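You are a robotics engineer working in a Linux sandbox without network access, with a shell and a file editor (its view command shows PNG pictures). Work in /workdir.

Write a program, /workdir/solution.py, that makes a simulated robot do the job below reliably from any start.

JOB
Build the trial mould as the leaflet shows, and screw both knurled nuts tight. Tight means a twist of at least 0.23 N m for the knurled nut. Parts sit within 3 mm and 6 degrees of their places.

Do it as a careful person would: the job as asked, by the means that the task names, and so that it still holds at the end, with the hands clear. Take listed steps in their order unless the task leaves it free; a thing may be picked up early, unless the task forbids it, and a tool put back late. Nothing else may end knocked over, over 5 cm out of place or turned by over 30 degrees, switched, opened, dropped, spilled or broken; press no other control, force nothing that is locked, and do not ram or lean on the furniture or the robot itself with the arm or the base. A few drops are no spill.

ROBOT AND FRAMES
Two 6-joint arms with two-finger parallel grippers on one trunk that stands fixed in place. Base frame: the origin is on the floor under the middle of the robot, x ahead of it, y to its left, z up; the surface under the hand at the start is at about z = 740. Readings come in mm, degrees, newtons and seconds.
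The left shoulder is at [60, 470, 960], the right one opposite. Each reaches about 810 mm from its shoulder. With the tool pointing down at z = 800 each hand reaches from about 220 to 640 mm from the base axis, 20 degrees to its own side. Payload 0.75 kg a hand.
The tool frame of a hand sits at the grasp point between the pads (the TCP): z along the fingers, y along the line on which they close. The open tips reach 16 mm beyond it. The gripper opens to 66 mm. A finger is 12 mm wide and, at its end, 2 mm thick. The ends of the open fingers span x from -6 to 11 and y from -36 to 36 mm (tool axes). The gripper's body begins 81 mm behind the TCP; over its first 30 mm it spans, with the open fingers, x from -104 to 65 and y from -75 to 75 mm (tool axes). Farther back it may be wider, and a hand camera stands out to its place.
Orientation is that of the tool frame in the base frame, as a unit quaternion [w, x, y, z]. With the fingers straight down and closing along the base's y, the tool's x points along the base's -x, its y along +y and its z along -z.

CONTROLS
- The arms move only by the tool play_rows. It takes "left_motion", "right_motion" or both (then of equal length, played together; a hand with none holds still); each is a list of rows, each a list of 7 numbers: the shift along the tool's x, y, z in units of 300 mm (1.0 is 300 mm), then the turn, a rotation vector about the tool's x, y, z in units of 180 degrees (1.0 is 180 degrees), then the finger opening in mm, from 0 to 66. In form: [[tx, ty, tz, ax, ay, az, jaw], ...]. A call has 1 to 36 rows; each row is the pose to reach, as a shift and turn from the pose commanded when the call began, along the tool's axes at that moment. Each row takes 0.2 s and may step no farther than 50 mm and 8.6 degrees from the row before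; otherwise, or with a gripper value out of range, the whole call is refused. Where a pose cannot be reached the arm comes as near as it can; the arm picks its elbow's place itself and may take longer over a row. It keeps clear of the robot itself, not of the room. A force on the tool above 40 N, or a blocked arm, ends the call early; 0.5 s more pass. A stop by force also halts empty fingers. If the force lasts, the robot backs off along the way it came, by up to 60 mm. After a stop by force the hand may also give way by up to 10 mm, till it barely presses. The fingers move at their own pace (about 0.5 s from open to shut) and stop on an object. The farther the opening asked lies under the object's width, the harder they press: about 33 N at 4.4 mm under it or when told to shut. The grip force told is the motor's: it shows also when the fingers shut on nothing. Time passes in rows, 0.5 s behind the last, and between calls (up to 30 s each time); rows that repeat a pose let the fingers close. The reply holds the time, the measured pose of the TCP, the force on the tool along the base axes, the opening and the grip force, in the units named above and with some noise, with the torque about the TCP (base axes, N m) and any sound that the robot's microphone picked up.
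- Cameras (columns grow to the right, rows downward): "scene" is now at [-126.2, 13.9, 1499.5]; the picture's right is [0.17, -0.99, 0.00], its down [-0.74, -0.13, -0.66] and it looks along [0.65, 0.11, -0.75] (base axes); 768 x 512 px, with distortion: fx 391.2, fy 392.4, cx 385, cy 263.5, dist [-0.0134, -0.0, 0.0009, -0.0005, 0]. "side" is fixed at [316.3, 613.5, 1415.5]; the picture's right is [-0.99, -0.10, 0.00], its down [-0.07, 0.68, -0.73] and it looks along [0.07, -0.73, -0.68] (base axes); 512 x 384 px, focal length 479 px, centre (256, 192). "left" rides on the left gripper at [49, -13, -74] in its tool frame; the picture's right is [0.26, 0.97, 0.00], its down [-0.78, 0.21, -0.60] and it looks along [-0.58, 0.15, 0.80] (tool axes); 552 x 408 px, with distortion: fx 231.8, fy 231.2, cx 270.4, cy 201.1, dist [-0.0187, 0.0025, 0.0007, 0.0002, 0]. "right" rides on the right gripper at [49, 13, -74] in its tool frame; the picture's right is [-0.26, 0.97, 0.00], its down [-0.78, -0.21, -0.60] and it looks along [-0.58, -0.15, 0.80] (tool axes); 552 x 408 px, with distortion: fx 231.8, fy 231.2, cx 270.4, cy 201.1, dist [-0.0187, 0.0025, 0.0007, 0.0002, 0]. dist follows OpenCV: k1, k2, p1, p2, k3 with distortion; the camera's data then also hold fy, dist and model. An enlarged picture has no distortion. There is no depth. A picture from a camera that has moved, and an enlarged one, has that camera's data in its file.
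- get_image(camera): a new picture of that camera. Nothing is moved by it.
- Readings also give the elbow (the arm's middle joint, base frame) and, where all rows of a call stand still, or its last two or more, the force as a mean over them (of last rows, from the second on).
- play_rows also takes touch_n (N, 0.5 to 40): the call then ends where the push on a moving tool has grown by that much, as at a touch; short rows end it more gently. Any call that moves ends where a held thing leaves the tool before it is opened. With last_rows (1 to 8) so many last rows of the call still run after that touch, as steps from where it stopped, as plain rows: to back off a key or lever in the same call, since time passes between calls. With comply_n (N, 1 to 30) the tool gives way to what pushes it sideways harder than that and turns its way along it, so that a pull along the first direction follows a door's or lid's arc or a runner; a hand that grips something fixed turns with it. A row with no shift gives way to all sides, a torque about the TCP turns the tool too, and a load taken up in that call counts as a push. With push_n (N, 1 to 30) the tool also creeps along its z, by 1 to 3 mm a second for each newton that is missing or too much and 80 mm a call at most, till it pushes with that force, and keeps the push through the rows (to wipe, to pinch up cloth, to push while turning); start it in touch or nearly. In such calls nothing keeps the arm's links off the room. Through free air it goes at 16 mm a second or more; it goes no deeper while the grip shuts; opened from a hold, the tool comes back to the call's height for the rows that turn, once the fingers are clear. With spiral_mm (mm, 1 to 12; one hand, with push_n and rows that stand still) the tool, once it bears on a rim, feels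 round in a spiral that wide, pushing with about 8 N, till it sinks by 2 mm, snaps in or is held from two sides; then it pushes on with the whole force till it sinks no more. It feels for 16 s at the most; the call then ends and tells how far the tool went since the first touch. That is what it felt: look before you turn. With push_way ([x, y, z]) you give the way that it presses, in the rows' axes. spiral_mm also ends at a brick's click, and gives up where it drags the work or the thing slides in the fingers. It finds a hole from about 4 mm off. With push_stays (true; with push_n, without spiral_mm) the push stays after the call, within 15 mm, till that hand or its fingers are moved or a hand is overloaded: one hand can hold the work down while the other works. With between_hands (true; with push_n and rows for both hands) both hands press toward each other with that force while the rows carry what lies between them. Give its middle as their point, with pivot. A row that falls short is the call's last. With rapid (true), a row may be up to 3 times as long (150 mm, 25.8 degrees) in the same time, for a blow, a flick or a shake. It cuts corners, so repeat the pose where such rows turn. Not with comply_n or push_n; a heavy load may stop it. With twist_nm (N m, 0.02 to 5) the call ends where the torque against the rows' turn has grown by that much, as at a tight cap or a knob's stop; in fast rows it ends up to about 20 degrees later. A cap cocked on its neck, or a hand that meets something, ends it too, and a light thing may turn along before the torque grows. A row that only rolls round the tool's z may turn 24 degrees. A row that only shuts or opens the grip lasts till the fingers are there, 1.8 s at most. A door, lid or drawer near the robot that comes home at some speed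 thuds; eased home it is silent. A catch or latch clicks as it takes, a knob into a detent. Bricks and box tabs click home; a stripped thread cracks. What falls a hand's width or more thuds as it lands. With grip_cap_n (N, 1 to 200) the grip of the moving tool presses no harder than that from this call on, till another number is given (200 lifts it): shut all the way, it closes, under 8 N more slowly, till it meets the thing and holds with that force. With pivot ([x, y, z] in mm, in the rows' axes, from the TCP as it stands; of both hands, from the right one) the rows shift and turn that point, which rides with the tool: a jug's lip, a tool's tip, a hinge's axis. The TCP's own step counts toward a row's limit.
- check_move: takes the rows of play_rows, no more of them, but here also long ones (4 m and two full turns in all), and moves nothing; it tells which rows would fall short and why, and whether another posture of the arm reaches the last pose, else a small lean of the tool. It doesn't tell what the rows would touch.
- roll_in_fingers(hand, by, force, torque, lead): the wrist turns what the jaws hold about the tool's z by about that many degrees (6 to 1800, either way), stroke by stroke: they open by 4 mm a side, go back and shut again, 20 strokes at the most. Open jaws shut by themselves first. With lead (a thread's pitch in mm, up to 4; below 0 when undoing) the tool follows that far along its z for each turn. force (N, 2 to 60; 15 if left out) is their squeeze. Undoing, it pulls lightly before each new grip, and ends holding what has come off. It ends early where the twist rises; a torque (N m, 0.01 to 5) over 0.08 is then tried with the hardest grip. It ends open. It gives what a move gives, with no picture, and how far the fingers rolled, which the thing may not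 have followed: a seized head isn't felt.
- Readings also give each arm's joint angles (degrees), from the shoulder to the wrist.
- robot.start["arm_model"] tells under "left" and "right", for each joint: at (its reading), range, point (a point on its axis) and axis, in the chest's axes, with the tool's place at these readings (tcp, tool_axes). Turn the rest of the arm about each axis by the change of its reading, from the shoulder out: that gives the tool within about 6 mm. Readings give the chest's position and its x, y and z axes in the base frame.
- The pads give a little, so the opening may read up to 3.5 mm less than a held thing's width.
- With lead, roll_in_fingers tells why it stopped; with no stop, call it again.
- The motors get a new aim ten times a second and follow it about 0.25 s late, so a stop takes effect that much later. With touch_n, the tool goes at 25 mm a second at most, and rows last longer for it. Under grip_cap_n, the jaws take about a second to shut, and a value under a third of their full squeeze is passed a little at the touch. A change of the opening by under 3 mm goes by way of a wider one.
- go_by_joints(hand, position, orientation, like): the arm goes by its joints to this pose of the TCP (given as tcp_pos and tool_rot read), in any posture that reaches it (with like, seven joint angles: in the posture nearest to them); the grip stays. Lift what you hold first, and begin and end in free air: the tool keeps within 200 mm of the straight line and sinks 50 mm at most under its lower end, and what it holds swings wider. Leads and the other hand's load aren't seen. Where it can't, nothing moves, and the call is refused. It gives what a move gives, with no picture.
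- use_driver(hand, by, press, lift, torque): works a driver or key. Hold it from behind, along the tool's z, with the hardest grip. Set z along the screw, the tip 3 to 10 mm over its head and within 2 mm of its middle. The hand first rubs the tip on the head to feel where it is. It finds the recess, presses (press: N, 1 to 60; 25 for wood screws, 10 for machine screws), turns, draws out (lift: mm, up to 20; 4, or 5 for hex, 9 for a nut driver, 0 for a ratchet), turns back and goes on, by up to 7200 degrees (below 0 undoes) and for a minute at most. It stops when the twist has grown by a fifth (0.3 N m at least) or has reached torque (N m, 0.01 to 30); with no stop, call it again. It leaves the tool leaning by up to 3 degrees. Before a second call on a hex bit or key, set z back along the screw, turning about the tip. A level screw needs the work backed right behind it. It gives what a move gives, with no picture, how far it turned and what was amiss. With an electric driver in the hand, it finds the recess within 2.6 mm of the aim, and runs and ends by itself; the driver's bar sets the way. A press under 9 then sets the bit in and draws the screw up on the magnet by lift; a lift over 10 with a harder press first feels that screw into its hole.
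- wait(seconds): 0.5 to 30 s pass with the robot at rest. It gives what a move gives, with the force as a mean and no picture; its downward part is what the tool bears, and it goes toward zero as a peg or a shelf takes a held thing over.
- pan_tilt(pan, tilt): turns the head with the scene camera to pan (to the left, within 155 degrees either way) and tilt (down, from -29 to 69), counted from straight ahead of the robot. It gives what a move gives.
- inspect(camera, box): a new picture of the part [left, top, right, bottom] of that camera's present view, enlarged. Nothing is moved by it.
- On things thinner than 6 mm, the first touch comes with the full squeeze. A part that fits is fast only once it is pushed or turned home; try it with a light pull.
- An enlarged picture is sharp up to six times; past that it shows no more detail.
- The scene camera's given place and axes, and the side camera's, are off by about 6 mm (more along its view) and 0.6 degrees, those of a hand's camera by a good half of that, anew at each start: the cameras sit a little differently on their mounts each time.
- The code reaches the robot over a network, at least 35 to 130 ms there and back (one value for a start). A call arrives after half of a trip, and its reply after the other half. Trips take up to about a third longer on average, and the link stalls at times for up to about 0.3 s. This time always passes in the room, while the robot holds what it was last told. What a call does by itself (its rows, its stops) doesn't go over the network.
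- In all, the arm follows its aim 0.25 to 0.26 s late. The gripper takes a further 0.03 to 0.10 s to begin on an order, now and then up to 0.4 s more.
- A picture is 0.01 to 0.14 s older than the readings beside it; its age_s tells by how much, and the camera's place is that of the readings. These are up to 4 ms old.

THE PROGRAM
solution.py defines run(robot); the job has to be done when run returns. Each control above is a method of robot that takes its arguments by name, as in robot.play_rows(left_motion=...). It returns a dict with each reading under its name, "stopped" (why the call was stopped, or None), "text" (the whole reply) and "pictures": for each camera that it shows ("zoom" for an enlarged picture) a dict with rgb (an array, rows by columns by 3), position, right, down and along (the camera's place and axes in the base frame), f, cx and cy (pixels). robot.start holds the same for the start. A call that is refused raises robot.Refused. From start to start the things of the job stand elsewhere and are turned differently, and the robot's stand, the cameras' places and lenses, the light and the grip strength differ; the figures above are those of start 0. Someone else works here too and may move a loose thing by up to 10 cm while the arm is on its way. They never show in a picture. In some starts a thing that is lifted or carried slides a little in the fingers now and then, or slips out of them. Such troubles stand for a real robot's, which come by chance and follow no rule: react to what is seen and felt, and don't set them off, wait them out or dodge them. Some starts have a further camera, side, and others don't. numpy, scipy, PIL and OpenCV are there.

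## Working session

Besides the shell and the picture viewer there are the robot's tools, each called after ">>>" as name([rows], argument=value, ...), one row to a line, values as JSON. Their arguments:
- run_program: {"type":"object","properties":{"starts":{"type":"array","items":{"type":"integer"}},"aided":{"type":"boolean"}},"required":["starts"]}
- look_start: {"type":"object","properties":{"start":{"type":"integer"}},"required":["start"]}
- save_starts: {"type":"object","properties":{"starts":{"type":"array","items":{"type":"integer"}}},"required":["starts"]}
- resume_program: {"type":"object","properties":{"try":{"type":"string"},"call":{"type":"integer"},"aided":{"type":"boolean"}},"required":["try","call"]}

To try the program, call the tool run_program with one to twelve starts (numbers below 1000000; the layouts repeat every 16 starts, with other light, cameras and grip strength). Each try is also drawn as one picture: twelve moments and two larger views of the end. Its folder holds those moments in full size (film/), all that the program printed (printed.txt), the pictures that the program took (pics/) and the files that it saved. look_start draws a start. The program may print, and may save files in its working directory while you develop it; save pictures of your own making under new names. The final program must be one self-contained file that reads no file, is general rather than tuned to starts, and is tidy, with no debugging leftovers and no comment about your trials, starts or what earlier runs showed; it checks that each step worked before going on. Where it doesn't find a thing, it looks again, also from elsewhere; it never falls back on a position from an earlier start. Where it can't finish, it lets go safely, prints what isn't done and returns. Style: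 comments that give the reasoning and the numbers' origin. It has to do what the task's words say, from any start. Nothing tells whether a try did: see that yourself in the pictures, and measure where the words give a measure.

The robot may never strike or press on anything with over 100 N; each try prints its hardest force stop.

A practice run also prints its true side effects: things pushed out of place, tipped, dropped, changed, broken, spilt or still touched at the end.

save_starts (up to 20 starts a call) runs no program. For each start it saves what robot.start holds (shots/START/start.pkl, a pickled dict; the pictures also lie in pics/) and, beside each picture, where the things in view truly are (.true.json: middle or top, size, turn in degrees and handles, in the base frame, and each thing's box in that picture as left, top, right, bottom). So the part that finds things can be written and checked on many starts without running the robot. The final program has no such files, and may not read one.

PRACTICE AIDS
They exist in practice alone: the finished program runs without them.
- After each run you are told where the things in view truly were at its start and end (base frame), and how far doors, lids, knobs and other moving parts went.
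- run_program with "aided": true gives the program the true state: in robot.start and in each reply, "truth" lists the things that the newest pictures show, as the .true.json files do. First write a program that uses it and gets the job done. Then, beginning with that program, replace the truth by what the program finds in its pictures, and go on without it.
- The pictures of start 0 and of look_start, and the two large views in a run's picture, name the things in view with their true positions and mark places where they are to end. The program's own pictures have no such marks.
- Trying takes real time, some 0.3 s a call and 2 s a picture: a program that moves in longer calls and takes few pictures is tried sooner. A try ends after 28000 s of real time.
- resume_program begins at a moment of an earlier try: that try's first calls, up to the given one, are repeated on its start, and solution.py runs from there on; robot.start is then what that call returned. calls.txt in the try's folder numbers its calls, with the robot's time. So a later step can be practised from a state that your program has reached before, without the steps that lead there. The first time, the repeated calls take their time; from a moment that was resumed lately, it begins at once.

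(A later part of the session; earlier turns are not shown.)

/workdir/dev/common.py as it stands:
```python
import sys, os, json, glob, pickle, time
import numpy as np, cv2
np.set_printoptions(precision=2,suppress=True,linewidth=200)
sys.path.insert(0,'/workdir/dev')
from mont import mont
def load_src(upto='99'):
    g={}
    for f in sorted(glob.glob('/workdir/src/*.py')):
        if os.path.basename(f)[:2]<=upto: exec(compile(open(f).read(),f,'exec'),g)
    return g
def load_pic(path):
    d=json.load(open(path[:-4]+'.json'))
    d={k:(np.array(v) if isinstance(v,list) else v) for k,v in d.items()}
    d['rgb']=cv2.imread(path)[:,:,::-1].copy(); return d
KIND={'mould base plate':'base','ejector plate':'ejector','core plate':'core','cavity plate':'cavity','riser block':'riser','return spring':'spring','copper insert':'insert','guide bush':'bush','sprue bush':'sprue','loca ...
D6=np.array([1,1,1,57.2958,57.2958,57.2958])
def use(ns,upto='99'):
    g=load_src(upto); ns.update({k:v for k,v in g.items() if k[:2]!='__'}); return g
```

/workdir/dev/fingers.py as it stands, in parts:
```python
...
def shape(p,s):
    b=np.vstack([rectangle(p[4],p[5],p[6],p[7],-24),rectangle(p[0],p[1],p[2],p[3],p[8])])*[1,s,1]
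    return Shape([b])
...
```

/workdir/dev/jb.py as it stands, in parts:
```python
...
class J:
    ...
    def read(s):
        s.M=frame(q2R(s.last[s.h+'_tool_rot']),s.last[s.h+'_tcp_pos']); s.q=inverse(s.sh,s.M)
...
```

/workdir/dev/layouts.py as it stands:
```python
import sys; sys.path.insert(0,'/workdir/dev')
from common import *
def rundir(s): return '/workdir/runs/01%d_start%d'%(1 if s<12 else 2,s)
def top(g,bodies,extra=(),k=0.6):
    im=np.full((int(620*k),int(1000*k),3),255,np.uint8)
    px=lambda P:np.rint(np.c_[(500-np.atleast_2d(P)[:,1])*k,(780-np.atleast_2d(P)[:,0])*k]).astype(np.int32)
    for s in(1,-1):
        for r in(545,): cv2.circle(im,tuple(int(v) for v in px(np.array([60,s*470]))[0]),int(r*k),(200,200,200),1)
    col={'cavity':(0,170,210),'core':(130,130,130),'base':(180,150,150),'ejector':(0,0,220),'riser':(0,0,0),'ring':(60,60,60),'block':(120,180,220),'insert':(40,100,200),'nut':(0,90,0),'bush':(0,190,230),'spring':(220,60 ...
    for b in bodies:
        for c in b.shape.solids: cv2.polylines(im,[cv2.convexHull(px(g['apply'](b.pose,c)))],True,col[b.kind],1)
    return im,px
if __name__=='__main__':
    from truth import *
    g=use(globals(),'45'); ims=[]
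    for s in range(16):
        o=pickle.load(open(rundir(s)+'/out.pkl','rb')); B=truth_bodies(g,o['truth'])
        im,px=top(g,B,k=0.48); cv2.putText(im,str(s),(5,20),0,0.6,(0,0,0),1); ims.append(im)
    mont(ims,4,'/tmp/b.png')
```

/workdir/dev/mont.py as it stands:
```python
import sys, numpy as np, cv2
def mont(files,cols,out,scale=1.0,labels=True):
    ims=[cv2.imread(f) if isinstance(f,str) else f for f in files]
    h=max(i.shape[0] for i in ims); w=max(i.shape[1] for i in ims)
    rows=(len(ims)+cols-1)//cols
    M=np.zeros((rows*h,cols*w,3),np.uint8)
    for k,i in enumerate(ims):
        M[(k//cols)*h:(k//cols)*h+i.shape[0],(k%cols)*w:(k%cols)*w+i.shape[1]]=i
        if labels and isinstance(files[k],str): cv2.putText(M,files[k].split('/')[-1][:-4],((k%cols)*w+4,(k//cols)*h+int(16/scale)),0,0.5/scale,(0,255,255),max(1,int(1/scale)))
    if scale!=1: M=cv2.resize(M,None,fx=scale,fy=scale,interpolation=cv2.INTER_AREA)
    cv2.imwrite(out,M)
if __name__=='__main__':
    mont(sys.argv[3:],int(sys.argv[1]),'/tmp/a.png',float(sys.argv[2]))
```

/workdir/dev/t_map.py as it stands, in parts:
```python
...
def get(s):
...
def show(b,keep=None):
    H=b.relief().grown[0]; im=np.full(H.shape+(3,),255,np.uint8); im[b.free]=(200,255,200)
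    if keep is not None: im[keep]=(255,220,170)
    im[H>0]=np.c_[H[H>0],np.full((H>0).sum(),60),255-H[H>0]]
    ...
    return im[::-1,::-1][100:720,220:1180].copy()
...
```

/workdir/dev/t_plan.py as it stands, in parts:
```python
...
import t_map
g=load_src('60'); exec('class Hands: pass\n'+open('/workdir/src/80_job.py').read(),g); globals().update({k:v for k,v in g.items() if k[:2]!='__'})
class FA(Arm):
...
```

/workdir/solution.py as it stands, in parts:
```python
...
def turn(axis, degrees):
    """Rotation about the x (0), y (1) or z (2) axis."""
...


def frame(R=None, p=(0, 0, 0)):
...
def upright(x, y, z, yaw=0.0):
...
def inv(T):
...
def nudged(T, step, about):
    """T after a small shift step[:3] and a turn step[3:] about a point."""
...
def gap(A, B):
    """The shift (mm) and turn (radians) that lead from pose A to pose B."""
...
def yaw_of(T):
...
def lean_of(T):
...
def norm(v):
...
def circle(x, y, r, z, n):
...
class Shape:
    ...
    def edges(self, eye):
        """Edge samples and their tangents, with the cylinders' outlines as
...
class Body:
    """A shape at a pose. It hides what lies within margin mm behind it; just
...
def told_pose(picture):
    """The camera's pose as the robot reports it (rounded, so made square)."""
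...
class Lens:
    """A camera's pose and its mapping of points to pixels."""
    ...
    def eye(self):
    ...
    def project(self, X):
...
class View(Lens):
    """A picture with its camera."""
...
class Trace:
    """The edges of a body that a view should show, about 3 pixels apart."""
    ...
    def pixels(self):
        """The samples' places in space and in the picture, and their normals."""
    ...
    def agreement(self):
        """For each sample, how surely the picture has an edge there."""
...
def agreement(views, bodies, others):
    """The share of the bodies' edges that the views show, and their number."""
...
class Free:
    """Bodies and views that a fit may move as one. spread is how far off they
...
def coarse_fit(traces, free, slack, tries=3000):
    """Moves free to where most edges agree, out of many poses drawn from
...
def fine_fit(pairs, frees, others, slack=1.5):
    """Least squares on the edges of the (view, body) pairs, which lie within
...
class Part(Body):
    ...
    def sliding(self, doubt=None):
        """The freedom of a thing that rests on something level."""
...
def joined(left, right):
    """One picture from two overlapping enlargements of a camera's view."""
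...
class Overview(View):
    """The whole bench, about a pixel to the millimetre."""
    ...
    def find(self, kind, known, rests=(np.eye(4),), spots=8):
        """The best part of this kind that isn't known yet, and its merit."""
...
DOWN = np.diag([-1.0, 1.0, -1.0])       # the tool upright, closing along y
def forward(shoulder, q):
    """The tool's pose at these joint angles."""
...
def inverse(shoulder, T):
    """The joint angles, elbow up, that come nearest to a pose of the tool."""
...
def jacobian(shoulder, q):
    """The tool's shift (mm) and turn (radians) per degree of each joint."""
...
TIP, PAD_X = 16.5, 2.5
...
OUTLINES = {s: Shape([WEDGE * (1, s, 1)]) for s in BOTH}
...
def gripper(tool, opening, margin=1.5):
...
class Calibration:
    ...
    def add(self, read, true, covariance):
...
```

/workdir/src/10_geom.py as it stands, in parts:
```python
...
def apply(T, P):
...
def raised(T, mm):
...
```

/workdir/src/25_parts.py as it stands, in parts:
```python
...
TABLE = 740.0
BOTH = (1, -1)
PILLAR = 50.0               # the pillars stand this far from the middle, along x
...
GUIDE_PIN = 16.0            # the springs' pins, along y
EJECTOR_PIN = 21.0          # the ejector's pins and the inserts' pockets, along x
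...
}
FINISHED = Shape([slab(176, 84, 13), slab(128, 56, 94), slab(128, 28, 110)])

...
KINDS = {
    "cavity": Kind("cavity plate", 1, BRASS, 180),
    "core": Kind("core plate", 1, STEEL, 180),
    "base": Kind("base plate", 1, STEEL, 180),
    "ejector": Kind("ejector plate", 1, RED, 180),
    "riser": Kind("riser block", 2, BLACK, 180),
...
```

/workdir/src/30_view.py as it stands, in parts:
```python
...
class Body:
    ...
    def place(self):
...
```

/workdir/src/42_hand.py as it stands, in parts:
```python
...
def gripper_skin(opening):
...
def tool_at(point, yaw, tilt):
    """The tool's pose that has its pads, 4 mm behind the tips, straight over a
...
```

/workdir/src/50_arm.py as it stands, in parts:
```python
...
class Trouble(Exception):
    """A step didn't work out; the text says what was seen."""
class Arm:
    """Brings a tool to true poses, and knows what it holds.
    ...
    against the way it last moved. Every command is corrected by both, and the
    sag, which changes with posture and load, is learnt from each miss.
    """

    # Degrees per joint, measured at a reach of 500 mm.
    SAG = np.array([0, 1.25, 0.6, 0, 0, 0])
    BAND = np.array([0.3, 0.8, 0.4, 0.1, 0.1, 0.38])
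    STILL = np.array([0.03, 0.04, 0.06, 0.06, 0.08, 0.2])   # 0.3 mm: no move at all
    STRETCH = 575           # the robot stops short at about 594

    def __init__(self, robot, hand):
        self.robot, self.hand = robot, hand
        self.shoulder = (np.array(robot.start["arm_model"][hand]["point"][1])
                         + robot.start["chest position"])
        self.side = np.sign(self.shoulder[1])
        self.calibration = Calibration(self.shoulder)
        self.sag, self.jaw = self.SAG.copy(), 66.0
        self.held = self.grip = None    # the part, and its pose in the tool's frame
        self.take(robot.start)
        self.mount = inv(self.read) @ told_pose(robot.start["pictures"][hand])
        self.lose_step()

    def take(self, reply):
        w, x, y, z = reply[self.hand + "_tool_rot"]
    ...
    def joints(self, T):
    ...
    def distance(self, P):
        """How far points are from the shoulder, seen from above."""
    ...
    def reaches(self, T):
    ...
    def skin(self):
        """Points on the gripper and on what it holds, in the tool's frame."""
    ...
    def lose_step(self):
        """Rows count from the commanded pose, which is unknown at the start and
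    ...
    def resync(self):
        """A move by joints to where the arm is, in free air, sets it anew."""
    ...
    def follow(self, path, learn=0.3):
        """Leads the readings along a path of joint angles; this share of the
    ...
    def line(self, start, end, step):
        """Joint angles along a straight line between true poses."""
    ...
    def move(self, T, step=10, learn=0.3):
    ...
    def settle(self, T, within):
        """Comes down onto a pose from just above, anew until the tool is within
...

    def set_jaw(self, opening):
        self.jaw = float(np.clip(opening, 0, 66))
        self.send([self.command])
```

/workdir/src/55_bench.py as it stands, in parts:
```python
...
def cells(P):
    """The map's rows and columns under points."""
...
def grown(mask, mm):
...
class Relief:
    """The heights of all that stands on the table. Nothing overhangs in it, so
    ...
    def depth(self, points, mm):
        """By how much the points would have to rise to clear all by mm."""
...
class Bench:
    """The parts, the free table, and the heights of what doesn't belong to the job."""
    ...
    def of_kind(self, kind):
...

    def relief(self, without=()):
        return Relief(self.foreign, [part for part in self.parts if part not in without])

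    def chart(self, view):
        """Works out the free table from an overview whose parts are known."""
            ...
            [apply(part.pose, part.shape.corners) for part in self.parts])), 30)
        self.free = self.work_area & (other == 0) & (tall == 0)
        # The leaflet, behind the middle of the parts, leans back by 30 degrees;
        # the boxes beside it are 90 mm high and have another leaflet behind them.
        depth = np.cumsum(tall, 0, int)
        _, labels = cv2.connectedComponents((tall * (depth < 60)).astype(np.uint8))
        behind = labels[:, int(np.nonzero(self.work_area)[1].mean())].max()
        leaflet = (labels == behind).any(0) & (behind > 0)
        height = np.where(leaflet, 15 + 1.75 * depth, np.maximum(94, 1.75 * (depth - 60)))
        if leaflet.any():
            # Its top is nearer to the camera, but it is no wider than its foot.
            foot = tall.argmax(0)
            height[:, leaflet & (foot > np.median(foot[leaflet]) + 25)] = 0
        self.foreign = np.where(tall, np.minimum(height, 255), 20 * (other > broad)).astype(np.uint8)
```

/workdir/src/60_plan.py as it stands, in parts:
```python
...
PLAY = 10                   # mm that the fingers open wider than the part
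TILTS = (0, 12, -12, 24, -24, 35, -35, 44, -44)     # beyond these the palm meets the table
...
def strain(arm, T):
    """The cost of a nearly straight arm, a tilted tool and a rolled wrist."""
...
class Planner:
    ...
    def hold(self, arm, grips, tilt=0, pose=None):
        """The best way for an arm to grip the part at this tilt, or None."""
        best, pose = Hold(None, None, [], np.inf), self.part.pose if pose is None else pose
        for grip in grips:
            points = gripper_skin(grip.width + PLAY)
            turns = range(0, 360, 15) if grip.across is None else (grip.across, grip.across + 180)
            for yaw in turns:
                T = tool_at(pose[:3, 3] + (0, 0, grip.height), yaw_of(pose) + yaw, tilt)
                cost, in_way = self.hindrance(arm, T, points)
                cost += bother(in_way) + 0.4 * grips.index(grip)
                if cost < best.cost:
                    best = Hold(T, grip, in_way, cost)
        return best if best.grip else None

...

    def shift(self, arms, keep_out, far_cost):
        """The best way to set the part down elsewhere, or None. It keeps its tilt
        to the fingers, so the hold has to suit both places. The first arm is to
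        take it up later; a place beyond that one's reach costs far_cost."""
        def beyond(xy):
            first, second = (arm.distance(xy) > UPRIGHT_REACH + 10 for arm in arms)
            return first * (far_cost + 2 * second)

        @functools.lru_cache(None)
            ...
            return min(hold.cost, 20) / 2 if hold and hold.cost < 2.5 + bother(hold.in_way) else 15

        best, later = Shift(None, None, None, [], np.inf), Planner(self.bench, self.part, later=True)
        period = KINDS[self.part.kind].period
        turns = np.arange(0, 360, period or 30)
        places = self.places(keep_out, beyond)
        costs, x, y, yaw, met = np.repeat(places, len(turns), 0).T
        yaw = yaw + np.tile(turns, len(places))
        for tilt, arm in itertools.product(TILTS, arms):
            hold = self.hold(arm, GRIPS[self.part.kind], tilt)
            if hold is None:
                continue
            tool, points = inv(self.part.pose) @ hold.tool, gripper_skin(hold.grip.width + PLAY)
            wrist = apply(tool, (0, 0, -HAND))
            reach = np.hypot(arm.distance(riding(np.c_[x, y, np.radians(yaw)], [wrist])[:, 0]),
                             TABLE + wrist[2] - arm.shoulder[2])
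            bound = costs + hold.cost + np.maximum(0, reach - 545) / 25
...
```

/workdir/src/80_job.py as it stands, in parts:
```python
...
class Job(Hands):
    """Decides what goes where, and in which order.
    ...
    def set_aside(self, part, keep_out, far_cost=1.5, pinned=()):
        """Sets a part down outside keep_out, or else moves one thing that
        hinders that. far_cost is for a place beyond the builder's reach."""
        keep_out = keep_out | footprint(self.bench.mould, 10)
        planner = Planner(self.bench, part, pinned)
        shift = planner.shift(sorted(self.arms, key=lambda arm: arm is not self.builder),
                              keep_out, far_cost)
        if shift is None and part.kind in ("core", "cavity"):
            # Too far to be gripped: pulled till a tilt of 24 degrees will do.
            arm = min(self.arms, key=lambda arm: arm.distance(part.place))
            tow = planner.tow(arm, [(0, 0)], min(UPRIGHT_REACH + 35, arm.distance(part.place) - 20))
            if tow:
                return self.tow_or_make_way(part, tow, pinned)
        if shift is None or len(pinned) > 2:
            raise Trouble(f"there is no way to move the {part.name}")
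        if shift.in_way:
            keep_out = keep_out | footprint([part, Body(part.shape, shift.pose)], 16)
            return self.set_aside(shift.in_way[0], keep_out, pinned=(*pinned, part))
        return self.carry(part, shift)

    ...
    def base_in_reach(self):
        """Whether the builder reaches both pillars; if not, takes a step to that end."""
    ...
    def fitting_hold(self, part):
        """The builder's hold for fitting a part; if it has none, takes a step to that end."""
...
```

View /workdir/runs/011_start10/film.png

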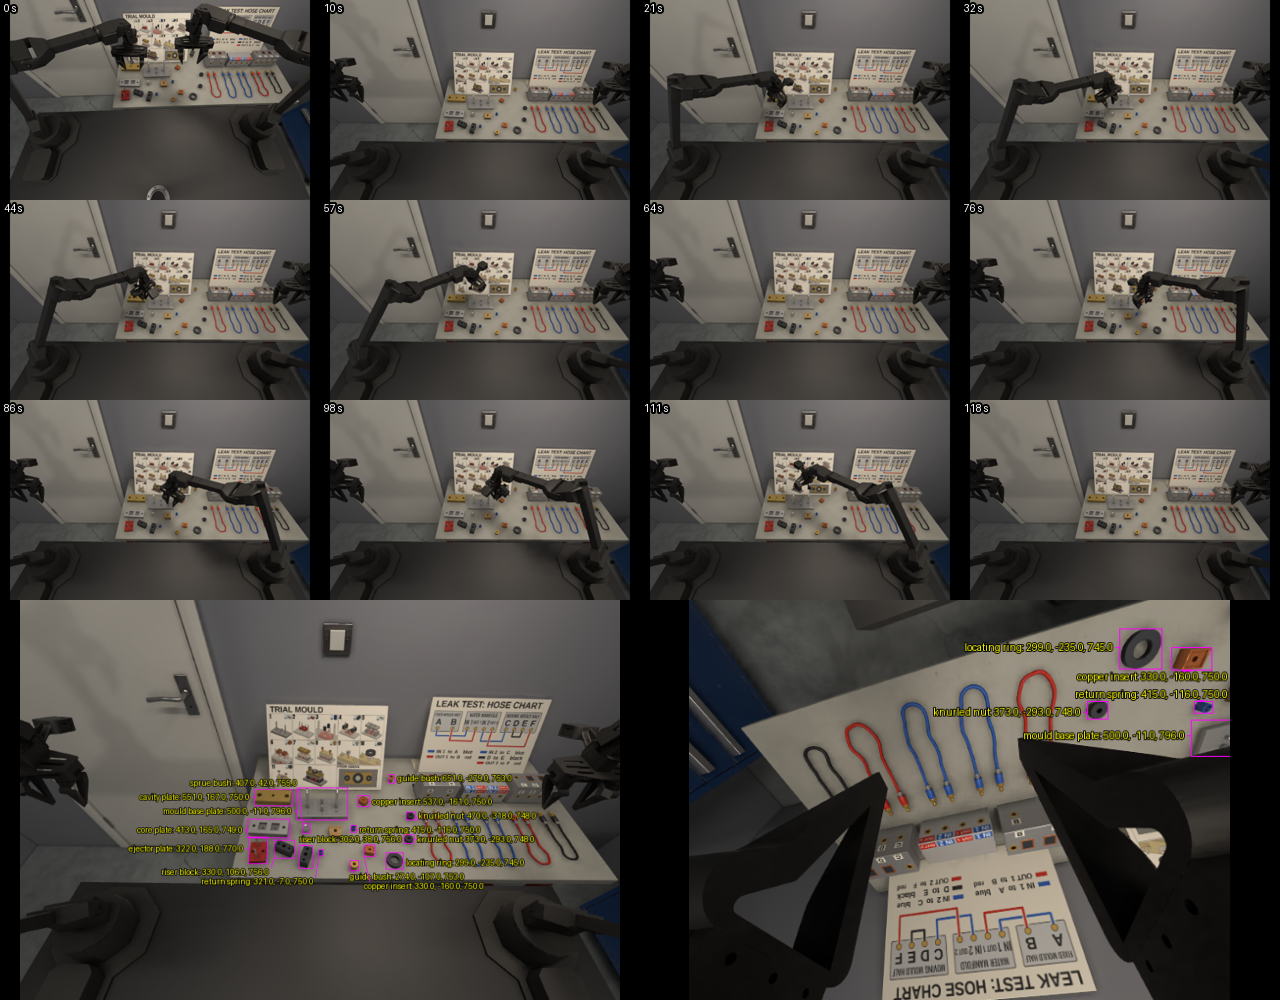

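```bash
cd /workdir; cat > /tmp/d2.py <<'E'
import sys; sys.path.insert(0,'/workdir/dev')
from common import *
import t_map
g=use(globals(),'60')
class FA(Arm):
    def __init__(s,side): s.shoulder=np.array([60,470.*side,960]); s.hand='LR'[side<0]; s.side=side
b,v=t_map.get(10); p=max(b.of_kind('bush'),key=lambda p:p.place[0]); a=FA(-1); R=Relief(b.foreign,[]); o=[]
for h in (17.5,20):
  for tilt in range(-50,51,4):
    for yaw in range(0,360,5):
        T=tool_at(p.place+(0,0,h),yaw,tilt)
        if a.reaches(T):
            P=apply(T,gripper_skin(34)); H=R.grown[0]; d=R.depth(P,1.5); hh=R.grown[1.5][cells(P)]; i=(740+hh-P[:,2]).argmax()
            o.append((round(d),h,tilt,yaw,P[i].round(),gripper_skin(34)[i].round(),hh[i]))
for x in sorted(o,key=lambda x:x[0])[:14]: print(x)
im=t_map.show(b); cv2.imwrite('/tmp/a.png',np.hstack([cv2.resize(im[:350,500:],None,fx=2,fy=2),cv2.resize(v.rgb[:350,-460:,::-1],None,fx=2,fy=2)]))
E
python /tmp/d2.py
```

```text
Traceback (most recent call last):
  File "/tmp/d2.py", line 13, in <module>
    P=apply(T,gripper_skin(34)); H=R.grown[0]; d=R.depth(P,1.5); hh=R.grown[1.5][cells(P)]; i=(740+hh-P[:,2]).argmax()
                                                                                               ~~~^~~
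OverflowError: Python integer 740 out of bounds for uint8
```

View /tmp/a.png

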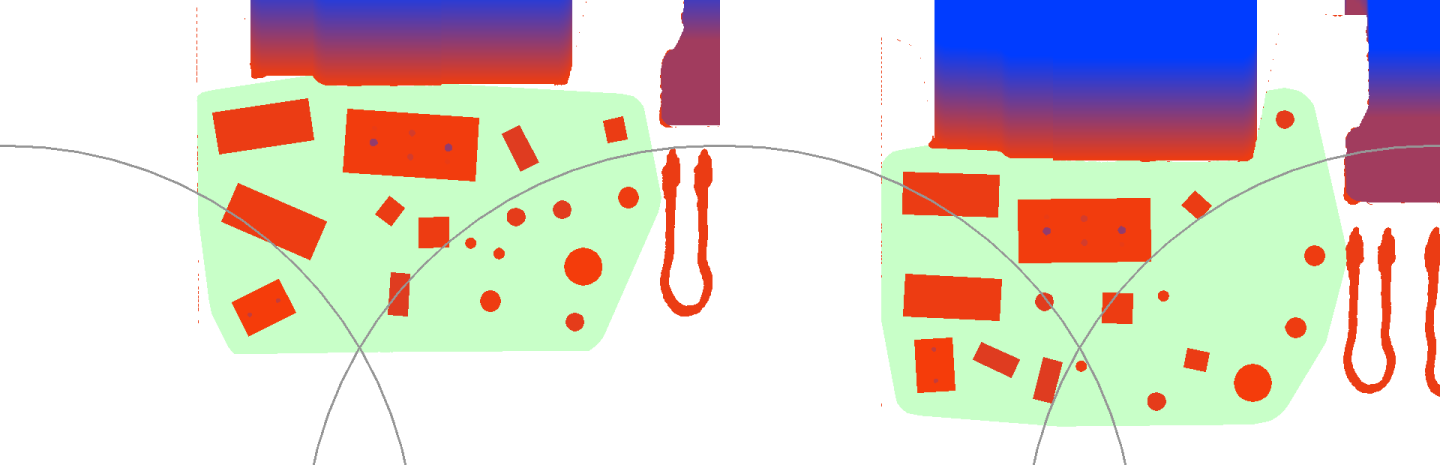

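```bash
cd /workdir; sed -i 's/(740+hh/(740.+hh/' /tmp/d2.py; python /tmp/d2.py
```

```text
(3, 20, 38, 180, array([ 629., -235.,  805.]), array([ 17., -39., -25.]), np.uint8(67))
(4, 20, -30, 10, array([ 589., -363.,  832.]), array([ 27., -79., -77.]), np.uint8(94))
(4, 20, 18, 225, array([ 538., -366.,  832.]), array([-108.,   -7.,  -93.]), np.uint8(94))
(4, 20, 18, 230, array([ 535., -365.,  832.]), array([-108.,  -22.,  -93.]), np.uint8(94))
(4, 20, 18, 235, array([ 532., -366.,  832.]), array([-108.,  -36.,  -93.]), np.uint8(94))
(4, 20, 18, 240, array([ 540., -375.,  832.]), array([-108.,  -36.,  -93.]), np.uint8(94))
(4, 20, 18, 245, array([ 549., -383.,  832.]), array([-108.,  -36.,  -93.]), np.uint8(94))
(4, 20, 18, 250, array([ 559., -391.,  832.]), array([-108.,  -36.,  -93.]), np.uint8(94))
(6, 17.5, -30, 10, array([ 589., -363.,  829.]), array([ 27., -79., -77.]), np.uint8(94))
(6, 17.5, 18, 225, array([ 538., -366.,  829.]), array([-108.,   -7.,  -93.]), np.uint8(94))
(6, 17.5, 18, 230, array([ 535., -365.,  829.]), array([-108.,  -22.,  -93.]), np.uint8(94))
(6, 17.5, 18, 235, array([ 532., -366.,  829.]), array([-108.,  -36.,  -93.]), np.uint8(94))
(6, 17.5, 18, 240, array([ 540., -375.,  829.]), array([-108.,  -36.,  -93.]), np.uint8(94))
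(6, 17.5, 18, 245, array([ 549., -383.,  829.]), array([-108.,  -36.,  -93.]), np.uint8(94))
```

View /tmp/a.png

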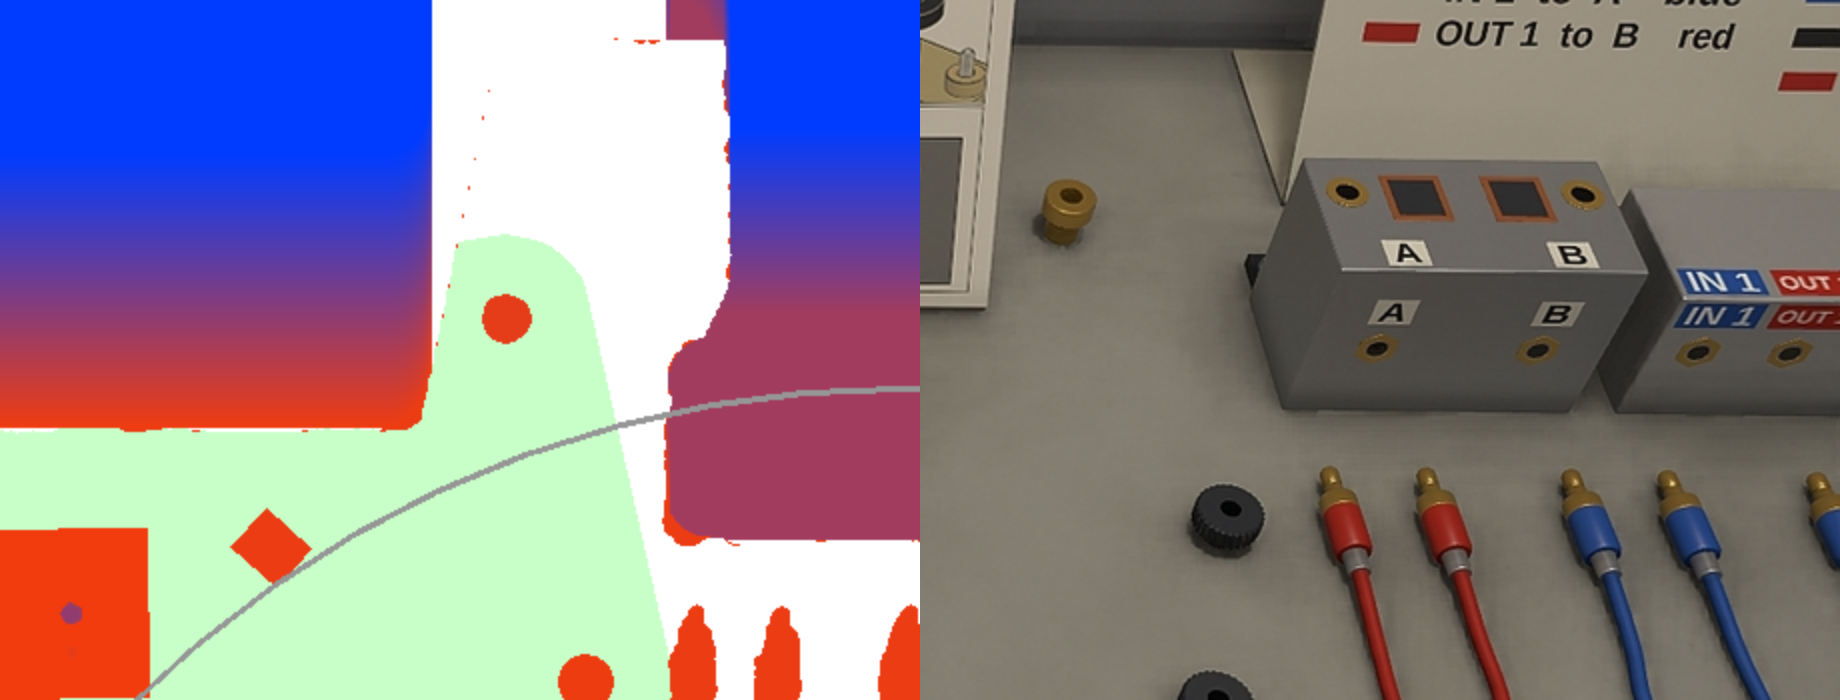

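```bash
cd /workdir; python - <<'E'
s=open('src/55_bench.py').read()
s=s.replace("np.maximum(94, 1.75","np.maximum(91, 1.75")
open('src/55_bench.py','w').write(s)
s=open('src/60_plan.py').read()
s=s.replace("def shift(self, arms, keep_out, far_cost):","def shift(self, arms, keep_out, far_cost, tilts=TILTS):").replace("for tilt, arm in itertools.product(TILTS, arms):","for tilt, arm in itertools.product(tilts, arms):")
s=s.replace("range(0, 360, 15) if grip.across","range(0, 360, 10) if grip.across")
open('src/60_plan.py','w').write(s)
s=open('src/80_job.py').read()
s=s.replace('''        shift = planner.shift(sorted(self.arms, key=lambda arm: arm is not self.builder),
                              keep_out, far_cost)
''','''        arms = sorted(self.arms, key=lambda arm: arm is not self.builder)
        shift = (planner.shift(arms, keep_out, far_cost)
                 or planner.shift(arms, keep_out, far_cost, range(-44, 45, 2)))
''')
s+='''
    def fit_next(self, step):
        """One move towards a step of the leaflet; whether that finished it."""
        if not self.base_in_reach():
            return False
        arm = self.builder
        part = min((p for p in self.bench.loose if p.kind == step.kind),
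                   key=lambda p: arm.distance(p.place))
        hold = self.fitting_hold(part)
        if hold:
            self.pick(arm, part, hold)
            self.fit(arm, step)
        return bool(hold)

    def build(self):
        self.begin()
        for step in STEPS:
            for _ in range(40):
                if self.fit_next(step):
                    break


def run(robot):
    Job(robot).build()
'''
open('src/80_job.py','w').write(s)
E
python dev/t_plan.py 10
cat > src/65_eyes.py <<'E'


# --------------------------------------------------------------------------
# Looking
# --------------------------------------------------------------------------

class Eyes:
    """Keeps the map of the bench and the arms' calibrations up to date."""

    FOUND = 0.4             # true parts have merits of 0.45 to 0.9
    SEEN = 0.35             # and the hands' cameras show over half of their edges

    def __init__(self, robot):
        self.robot, self.bench = robot, Bench()
        self.arms = [Arm(robot, hand) for hand in ("left", "right")]
        self.head = None    # the head's camera, once it looks at the bench

    def enlarged(self, points):
        """The head's picture of the region around these points."""
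        uv = self.head.project(points)
        middle, size = (uv.min(0) + uv.max(0)) / 2, np.ptp(uv, axis=0)
        half = max(size[0] / 3, size[1] / 2) * np.array([1.5, 1])
        box = [int(v) for v in np.r_[middle - half, middle + half]]
        return self.robot.inspect(camera="scene", box=box)["pictures"]["zoom"]

    def overview(self):
        """Two enlargements cover all that the arms reach on the bench."""
        halves = [self.enlarged([(x, s * y, z) for x, z in ((230, 740), (720, 790), (660, 860))
                                 for y in (-45, 470)]) for s in BOTH]
        return Overview(joined(*halves), self.head.pose)

    def first_survey(self):
        self.robot.pan_tilt(pan=0, tilt=50)
        picture = self.robot.get_image(camera="scene")["pictures"]["scene"]
        self.head = Lens(picture, told_pose(picture))
        view, parts = self.overview(), self.bench.parts
        for kind in KINDS:
            for _ in range(KINDS[kind].count):
                merit, part = view.find(kind, parts)
                if merit > self.FOUND:
                    parts.append(part)
        # The parts' sizes and heights show how the camera really stands.
        camera = Free([view], view.eye, np.array([6, 6, 8, 0.5, 0.5, 0.5]))
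        for _ in range(2):
            fine_fit([(view, p) for p in parts], [camera] + [p.sliding(15) for p in parts], parts, 1)
        self.head.pose = view.pose
        self.bench.mould = self.bench.of_kind("base")
        self.bench.chart(view)

    def fit_mount(self, arm, picture):
        """How a hand's camera really sits on it, from the fingers' edges."""
        view = View(picture, arm.mount)
        fingers = [Body(OUTLINES[s], upright(0, s * arm.width / 2, 0)) for s in BOTH]
        camera = Free([view], view.eye, np.array([3.5, 3.5, 3.5, 0.3, 0.3, 0.3]))
        coarse_fit([Trace(view, finger, []) for finger in fingers], camera, 1, 1000)
        fine_fit([(view, finger) for finger in fingers], [camera], [])
        arm.mount, arm.mount_fitted = view.pose, True

    def fit_held(self, arm, view, tool, fingers):
        """Where the held part sits in the fingers. They centre it and square it
        to their pads, but it can slide and turn between them."""
        part = arm.held
        part.pose = tool @ arm.grip
        free = Free([part], apply(tool, (PAD_X, 0, TIP - 4)),
                    np.array([1.5, 0.3, 1.5, 0.5, 2.5, 0.5]), tool[:3, :3])
        coarse_fit([Trace(view, part, fingers)], free, 1, 1000)
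        fine_fit([(view, part)], [free], fingers, 0.8)
        arm.grip = inv(tool) @ part.pose

    def look(self, arm):
        """Finds the hand's true pose, and the parts', from a picture of its
        camera. Returns how well each part in view agrees with the picture."""
        reply = self.robot.get_image(camera=arm.hand)
        arm.take(reply)
        if not arm.mount_fitted:
            self.fit_mount(arm, reply["pictures"][arm.hand])
        offset, spread = arm.calibration.offset(arm.read)
        tool = nudged(arm.read, offset, arm.read[:3, 3])
        view = View(reply["pictures"][arm.hand], tool @ arm.mount)
        riding = gripper(tool, arm.width)[:2]
        if arm.held:
            self.fit_held(arm, view, tool, riding)
            riding.append(arm.held)
        parts = [p for p in self.bench.parts if p is not arm.held]
        everything, mould = parts + riding, self.bench.mould
        traces = {p: t for p in parts for t in [Trace(view, p, everything)] if len(t) >= 12}

        hand = Free([view] + riding, tool[:3, 3], spread)
        groups = [[p] for p in traces if p not in mould] + [mould] * any(p in traces for p in mould)
        coarse_fit([traces[p] for group in groups if group[0].doubt < 2.5
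                    for p in group if p in traces], hand, 1, 1500)
        slides, shown = [], {}
        for group in groups:
            slide = group[0].sliding()
            slide.members = group
            if group[0].doubt >= 1.5:
                coarse_fit([traces[p] for p in group if p in traces], slide, 1, 1000)
            slides.append(slide)
        # Fitted parts have a little play on their pins.
        plays = [p.sliding() for p in mould[1:] if p in traces]
        left = fine_fit([(view, p) for p in traces], [hand] + slides + plays, everything)
        for k, slide in enumerate(slides + plays, 1):
            part = slide.members[0]
            share = np.sqrt(np.diag(left)[6 * k:6 * k + 2].max())
            part.doubt = max(0.4, part.doubt * share)
        for part in traces:
            shown[part] = agreement([view], [part], everything)
        arm.calibration.add(arm.read, view.pose @ inv(arm.mount),
                            hand.basis @ left[:6, :6] @ hand.basis.T)
        arm.view, arm.in_view = view, everything
        return shown
E
cat > src/70_hands.py <<'E'


# --------------------------------------------------------------------------
# Handling the parts
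# --------------------------------------------------------------------------

# The leaflet's steps. A part's seat is given on the part that locates it; the
# stages are the heights, over the seat, at which it has to find pins or holes.
Step = collections.namedtuple("Step", "kind on seat stages")
STEPS = (
    [Step("ejector", "base", (0, 0, 13), (31,))]
    + [Step("spring", "base", (0, s * GUIDE_PIN, 23), (21,)) for s in BOTH]
    + [Step("riser", "base", (s * PILLAR, 0, 13), (97, 8)) for s in BOTH]
    + [Step("core", "base", (0, 0, 45), (65, 27))]
    + [Step("insert", "core", (s * EJECTOR_PIN, 0, 6), (21, 12)) for s in BOTH]
    + [Step("cavity", "base", (0, 0, 63), (47, 8))]
    + [Step("bush", "base", (s * PILLAR, 0, 67), (43, 16)) for s in BOTH]
    + [Step("sprue", "cavity", (0, 0, 4), (16,))]
    + [Step("ring", "sprue", (0, 0, 16), (14,))]
    + [Step("nut", "base", (s * PILLAR, 0, 93), (17,)) for s in BOTH])


class Hands(Eyes):
    """Picks parts up, sets them down, pulls plates and fits parts."""

    def begin(self):
        for arm in self.arms:
            arm.follow(np.linspace(arm.q, inverse(arm.shoulder, arm.parking), 8)[1:])
            arm.resync()
        self.first_survey()

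    def travel(self, arm, goal):
        """Up, across by the joints, and down, as low as clears all by 12 mm."""
        for other in self.arms:
            if other is not arm and norm(other.read[:3, 3] - other.parking[:3, 3]) > 60:
                self.travel(other, other.parking)
        relief, points, start = self.bench.relief([arm.held]), arm.skin()[::2], arm.tool
        for level in range(int(TABLE) + 30, 1100, 15):
            a, b = (raised(T, max(0, level - T[2, 3])) for T in (start, goal))
            ends = [inverse(arm.shoulder, T) for T in (a, b)]
            n = int(max(norm(gap(a, b)[:3]) / 12, np.abs(ends[1] - ends[0]).max() / 6)) + 2
            if all(relief.depth(apply(forward(arm.shoulder, q), points), 12) <= -8
                   for q in np.linspace(*ends, n)):
                break
        path = arm.line(start, a, 25)
        if not arm.in_step:
            arm.follow(path)
            arm.resync()
            path = []
        across = np.linspace(arm.joints(a), arm.joints(b), n // 3 + 2)[1:]
        arm.follow(path + list(across) + arm.line(b, goal, 20))

    def hover_over(self, arm, part, T):
        """Goes to where the camera sees a part well, over the pose T, and looks."""
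        if not arm.calibration.samples:
            # Before its first look a hand may be 15 mm and 6 degrees off.
            self.travel(arm, tool_at(np.array([400, 130 * arm.side, TABLE + 160]), 180 - 45 * arm.side, 0))
            self.look(arm)
        relief = self.bench.relief()
        self.travel(arm, raised(T, max(25, relief.depth(apply(T, arm.skin()), 8) + 5,
                                       part.shape.high[2] + 12 - (T[2, 3] - TIP - TABLE))))
        share, _ = self.look(arm).get(part, (0, 0))
        if share < self.SEEN:
            raise Trouble(f"the {part.name} isn't where it was")

    def grip(self, arm, part, T, width):
        """Looks at a part, comes down on it at the pose T and shuts the fingers."""
        in_part = inv(part.pose) @ T
        arm.jaw = min(66.0, width + PLAY)
        self.hover_over(arm, part, T)
        T = part.pose @ in_part
        above = raised(T, np.clip(TABLE + part.shape.high[2] + TIP + 4 - T[2, 3], 8, 25))
        arm.settle(above, 1.5)
        arm.descend(T, 4)
        if abs(arm.tool[2, 3] - T[2, 3]) > 1.2:
            arm.descend(T, 4)
        if arm.tool[2, 3] - T[2, 3] > 3:
            raise Trouble(f"the fingers didn't get down beside the {part.name}")
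        tool = arm.tool
        # Far enough under its width for the full squeeze, and to tell an empty grip.
        arm.set_jaw(width - 12)
        if not -4.5 < arm.width - width < 2:
            raise Trouble(f"the fingers shut to {arm.width:.0f} mm on the {part.name}")
        return tool

    def pick(self, arm, part, hold):
        planned = inv(hold.tool) @ part.pose
        tool = self.grip(arm, part, hold.tool, hold.grip.width)
        arm.held, arm.grip = part, planned
        arm.grip[[0, 2], 3] = (inv(tool) @ part.pose)[[0, 2], 3]
        arm.take_load(WEIGHTS[part.kind])
        arm.move(raised(arm.tool, 25), 6, learn=0.8)

    def let_go(self, arm, opening):
        arm.set_jaw(opening)
        arm.held = None

    def carry(self, part, shift):
        """Takes a part to another place on the table."""
        arm = shift.arm
        self.pick(arm, part, shift.hold)
        self.travel(arm, raised(shift.pose, 14) @ inv(arm.grip))
        arm.descend(raised(shift.pose, 4) @ inv(arm.grip), 4)
        arm.take_load(0)
        arm.descend(raised(shift.pose, -1.5) @ inv(arm.grip), 2.5, learn=0)
        pose = arm.tool @ arm.grip
        self.let_go(arm, shift.hold.grip.width + PLAY)
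        yaw = yaw_of(pose) if KINDS[part.kind].period else 0
        part.pose, part.doubt = upright(pose[0, 3], pose[1, 3], TABLE, yaw), 2.0
        arm.move(raised(arm.tool, part.shape.high[2] - shift.hold.grip.height + 12), 8, learn=0)

    def tow(self, part, tow):
        """Pulls the base along by a pillar, which the fingers hold low down."""
        arm, relief = tow.arm, self.bench.relief([part])
        own = Relief(self.bench.foreign * 0, [part])
        hitch, best = apply(part.pose, (tow.hitch, 0, 0)), (np.inf, None)
        for height, tilt, yaw in itertools.product((26, 40, 55), TILTS, range(0, 360, 10)):
            T = tool_at(hitch + (0, 0, height), yaw, tilt)
            poses = [pose @ inv(part.pose) @ T for pose in [part.pose] + tow.poses[::-3]]
            cost = strain(arm, T) + height / 25
            if cost < best[0] and all(map(arm.reaches, poses + [raised(T, 90)])):
                points = gripper_skin(30)
                beside = points[norm(apply(T, points)[:, :2] - hitch[:2]) > 0]
                if (own.depth(apply(T, beside), 3) <= 0
                        and all(relief.depth(apply(P, points), 8) <= 0 for P in poses)):
                    best = cost, T
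        if best[1] is None:
            raise Trouble(f"there is no way to take hold of the {part.name}")
        in_part = inv(part.pose) @ best[1]
        arm.jaw = 30.0
        self.hover_over(arm, part, best[1])
        T = part.pose @ in_part
        arm.settle(raised(T, 20), 1.5)
        arm.descend(T, 6)
        arm.set_jaw(0)
        free_sag = arm.sag.copy()
        for pose in tow.poses[1::2] + tow.poses[-1:] * 2:
            arm.move(pose @ in_part, 5, learn=0.8)
        arm.sag = free_sag
        arm.follow([arm.q] * 2, 0)
        end = arm.tool @ inv(in_part)
        arm.set_jaw(30)
        self.bench.move(part, upright(end[0, 3], end[1, 3], TABLE, yaw_of(end)), 10)
        arm.move(raised(arm.tool, 100), 12, learn=0)
        self.look(arm)

    def fit(self, arm, step):
        part, bench = arm.held, self.bench
        base, holder = bench.mould[0], bench.of_kind(step.on)[0]

        def tool_for(height):
            """The tool's pose that has the part so high over its seat."""
            place = apply(holder.pose, step.seat) + (0, 0, height)
            yaw = yaw_of(holder.pose if KINDS[step.on].period else base.pose)
            R = turn(2, yaw + flip) @ squared.T
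            return frame(R, place) @ inv(arm.grip)

        # A round part is held with the fingers across the mould, like the others.
        squared = np.eye(3)
        if not KINDS[part.kind].period:
            arm.grip = arm.grip @ upright(0, 0, 0, yaw_of(inv(arm.grip) @ frame(DOWN)))
        choices = []
        for flip in (0, 180):
            choices.append((abs(inverse(arm.shoulder, tool_for(0))[5]), flip))
        flip = min(choices)[1]
        top = base.place[2] + 110 - apply(holder.pose, step.seat)[2]
        self.travel(arm, tool_for(top + 14))
        self.look(arm)
        arm.settle(tool_for(max(step.stages[0], top - 30) + 5), 1.0)
        self.look(arm)
        arm.settle(tool_for(step.stages[0] + 4), 0.7)
        self.look(arm)
        arm.descend(tool_for(step.stages[0] - 9), 2.5, learn=0)
        height = (arm.tool @ arm.grip)[2, 3] - apply(holder.pose, step.seat)[2]
        if height > step.stages[0] - 5 and part.kind != "nut":
            raise Trouble(f"the {part.name} stopped {height:.1f} mm over its seat")
        if part.kind == "nut":
            arm.take(self.robot.roll_in_fingers(hand=arm.hand, by=1800, force=15, torque=0.3, lead=1.25))
            arm.lose_step()
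            arm.jaw = arm.width
            arm.held = None
            height = 0
        else:
            opening = min(66, arm.width + 8)
            lowest = max(0, bench.relief([part]).depth(apply(tool_for(0), gripper_skin(opening)), 1.5) + 1)
            arm.descend(tool_for(lowest + 3), 5, learn=0)
            arm.take_load(0)
            arm.descend(tool_for(lowest - 2), 2.5, learn=0)
            height = (arm.tool @ arm.grip)[2, 3] - apply(holder.pose, step.seat)[2]
            if height > lowest + 2.5:
                raise Trouble(f"the {part.name} stopped {height:.1f} mm over its seat")
            self.let_go(arm, opening)
        part.pose, part.doubt = tool_for(0) @ arm.grip, 0.5
        bench.mould.append(part)
        base.doubt = 1.0
        arm.move(raised(arm.tool, 35), 8, learn=0)
        self.look(arm)
E
python - <<'E'
s=open('/workdir/src/50_arm.py').read()
s=s.replace('''        self.lose_step()

    def take(''','''        self.mount_fitted = False
        # Out of the way of the other arm, and of the head's view of the bench.
        self.parking = frame(DOWN, (260, self.side * 520, 1060))
        self.lose_step()

    def take(''',1)
s=s.replace('''    def set_jaw(''','''    def descend(self, T, step, learn=0.3):
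        """Straight down to the height of a pose, without stirring the other joints."""
        tool = self.tool
        self.follow(self.line(tool, raised(tool, T[2, 3] - tool[2, 3]), step), learn)

    def take_load(self, newtons):
        """Expects the sag of so much weight in the fingers from now on."""
        if not self.calibration.load:
            self.free_sag = self.sag.copy()
        torques = -jacobian(self.shoulder, self.q)[2] * newtons * np.degrees(1) / 1000
        self.sag = self.free_sag + torques / self.STIFFNESS
        self.calibration.load = newtons

    def set_jaw(''')
s=s.replace('''    STRETCH = 575''','''    STIFFNESS = np.array([2.0, 3.0, 3.0, 1.0, 1.0, 1.0])    # N m per degree
    STRETCH = 575''')
open('/workdir/src/50_arm.py','w').write(s)
s=open('/workdir/src/55_bench.py').read()
s=s.replace('''    def relief(self''','''    def move(self, part, pose, doubt):
        """Notes a new pose of a part; the base takes the whole mould along."""
        change = pose @ inv(part.pose)
        for member in self.mould if part in self.mould else [part]:
            member.pose = change @ member.pose
        part.doubt = doubt

    def relief(self''')
open('/workdir/src/55_bench.py','w').write(s)
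s=open('/workdir/src/25_parts.py').read()
s=s.replace('''FINISHED =''','''WEIGHTS = collections.defaultdict(lambda: 0.3, ejector=1.0, riser=1.0, core=3.0, cavity=3.0)
FINISHED =''')
open('/workdir/src/25_parts.py','w').write(s)
E
cat > dev/tail.py <<'E'
# ---- development instrumentation (not part of the final program)
import pickle, time, traceback, sys
np.set_printoptions(precision=1, suppress=True, linewidth=220)
D6 = np.array([1, 1, 1, 57.3, 57.3, 57.3])
LOGF = open('log.txt', 'w'); REC = []; COUNT = collections.Counter()
def log(*a):
    print('%4d' % len(REC), *a, file=LOGF, flush=True)
def _draw(view, bodies, others, k=2):
    im = (255 * (view.rgb[:, :, ::-1] / 255.) ** 0.8).astype(np.uint8)
    im = cv2.resize(im, None, fx=k, fy=k, interpolation=cv2.INTER_CUBIC)
    for b in bodies:
        t = Trace(view, b, others)
        if len(t):
            for (u, v), s in zip((t.pixels()[1] + 0.5) * k - 0.5, t.agreement()):
                cv2.circle(im, (int(round(u)), int(round(v))), 1 if k > 1 else 0, (0, 255, 0) if s > 0.5 else (255, 0, 255), -1)
    return im
class Spy:
    def __init__(self, robot):
        self.robot, self.start, self.Refused = robot, robot.start, robot.Refused
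    def __getattr__(self, name):
        def call(**k):
            try:
                r = getattr(self.robot, name)(**k)
            except self.Refused as e:
                log('REFUSED', name, e); REC.append((name, k, str(e))); raise
            REC.append((name, k, r)); COUNT[name] += 1
            if name == 'roll_in_fingers' or r.get('stopped') or 'sound' in r['text'].lower():
                log(name, {a: b for a, b in k.items() if 'motion' not in a}, 'STOP', r.get('stopped'), '|', ' / '.join(l for l in r['text'].split('\n') if not l.startswith(('left_', 'right_', 'chest', 'head', 'time')))[:500])
            return r
        return call
def wrapm(cls, name):
    def deco(f):
        old = getattr(cls, name)
        setattr(cls, name, lambda self, *a, **k: f(old, self, *a, **k))
    return deco
@wrapm(Eyes, 'look')
def _(old, self, arm, *a, **k):
    before = arm.tool; grip = arm.grip if arm.held else None; t0 = time.process_time()
    shown = old(self, arm, *a, **k)
    log('  look', arm.hand[0], 'innov', gap(before, arm.tool) * D6, 'grip', gap(grip, arm.grip) * D6 if arm.held else '',
        ' '.join('%s%.2f/%d' % (p.kind[:4], *s) for p, s in shown.items()), 'held %.2f/%d' % agreement([arm.view], [arm.held], arm.in_view) if arm.held else '', '%.1fs' % (time.process_time() - t0))
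    cv2.imwrite('v%04d.jpg' % len(REC), _draw(arm.view, [b for b in arm.in_view if isinstance(b, Part)], arm.in_view))
    return shown
@wrapm(Arm, 'follow')
def _(old, self, path, *a, **k):
    sag = self.sag.copy()
    try:
        return old(self, path, *a, **k)
    finally:
        with np.printoptions(precision=2):
            log('    follow', self.hand[0], len(path), 'to', self.read[:3, 3].round(), 'miss', (gap(forward(self.shoulder, path[-1]), self.read) * D6).round(1), 'sag', sag, 'F', np.array(self.reply[self.hand + '_ft_force']), 'w', self.width)
@wrapm(Arm, 'set_jaw')
def _(old, self, w):
    b = self.read; old(self, w); log('    jaw', w, '->', self.width, self.reply[self.hand + '_gripper_force'], 'moved', gap(b, self.read) * D6)
for _n in ('pick', 'carry', 'tow', 'fit'):
    @wrapm(Hands, _n)
    def _(old, self, *a, _n=_n, **k):
        log(_n.upper(), *[x.kind if isinstance(x, (Part, Step)) else x.hand if isinstance(x, Arm) else
                          'tilt %d at %s' % (round(180 - lean_of(x.tool)), x.tool[:3, 3]) if isinstance(x, Hold) else
                          'to %s' % x.pose[:2, 3] if isinstance(x, Shift) else '%d steps to %s %d' % (len(x.poses), x.poses[-1][:2, 3], yaw_of(x.poses[-1])) if isinstance(x, Tow) else x for x in a])
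        return old(self, *a, **k)
_run = run
def run(robot):
    try:
        _run(Spy(robot))
    except Exception:
        log(traceback.format_exc()); print(traceback.format_exc()[-400:])
    print(dict(COUNT), 'cpu %.0f' % time.process_time())
    pickle.dump((robot.start, REC), open('rec.pkl', 'wb'))
E
python dev/build.py 99 dev/tail.py; python -c "
import ast;ast.parse(open('/workdir/solution.py').read())"
```

```text
10 8s 5 Rspri(0,0) TOWRbas192 Lejec(0,3) Lrise(0,0) Lcore(0,1) Lcavi(12,1) !! there is no way to move the guide bush
```

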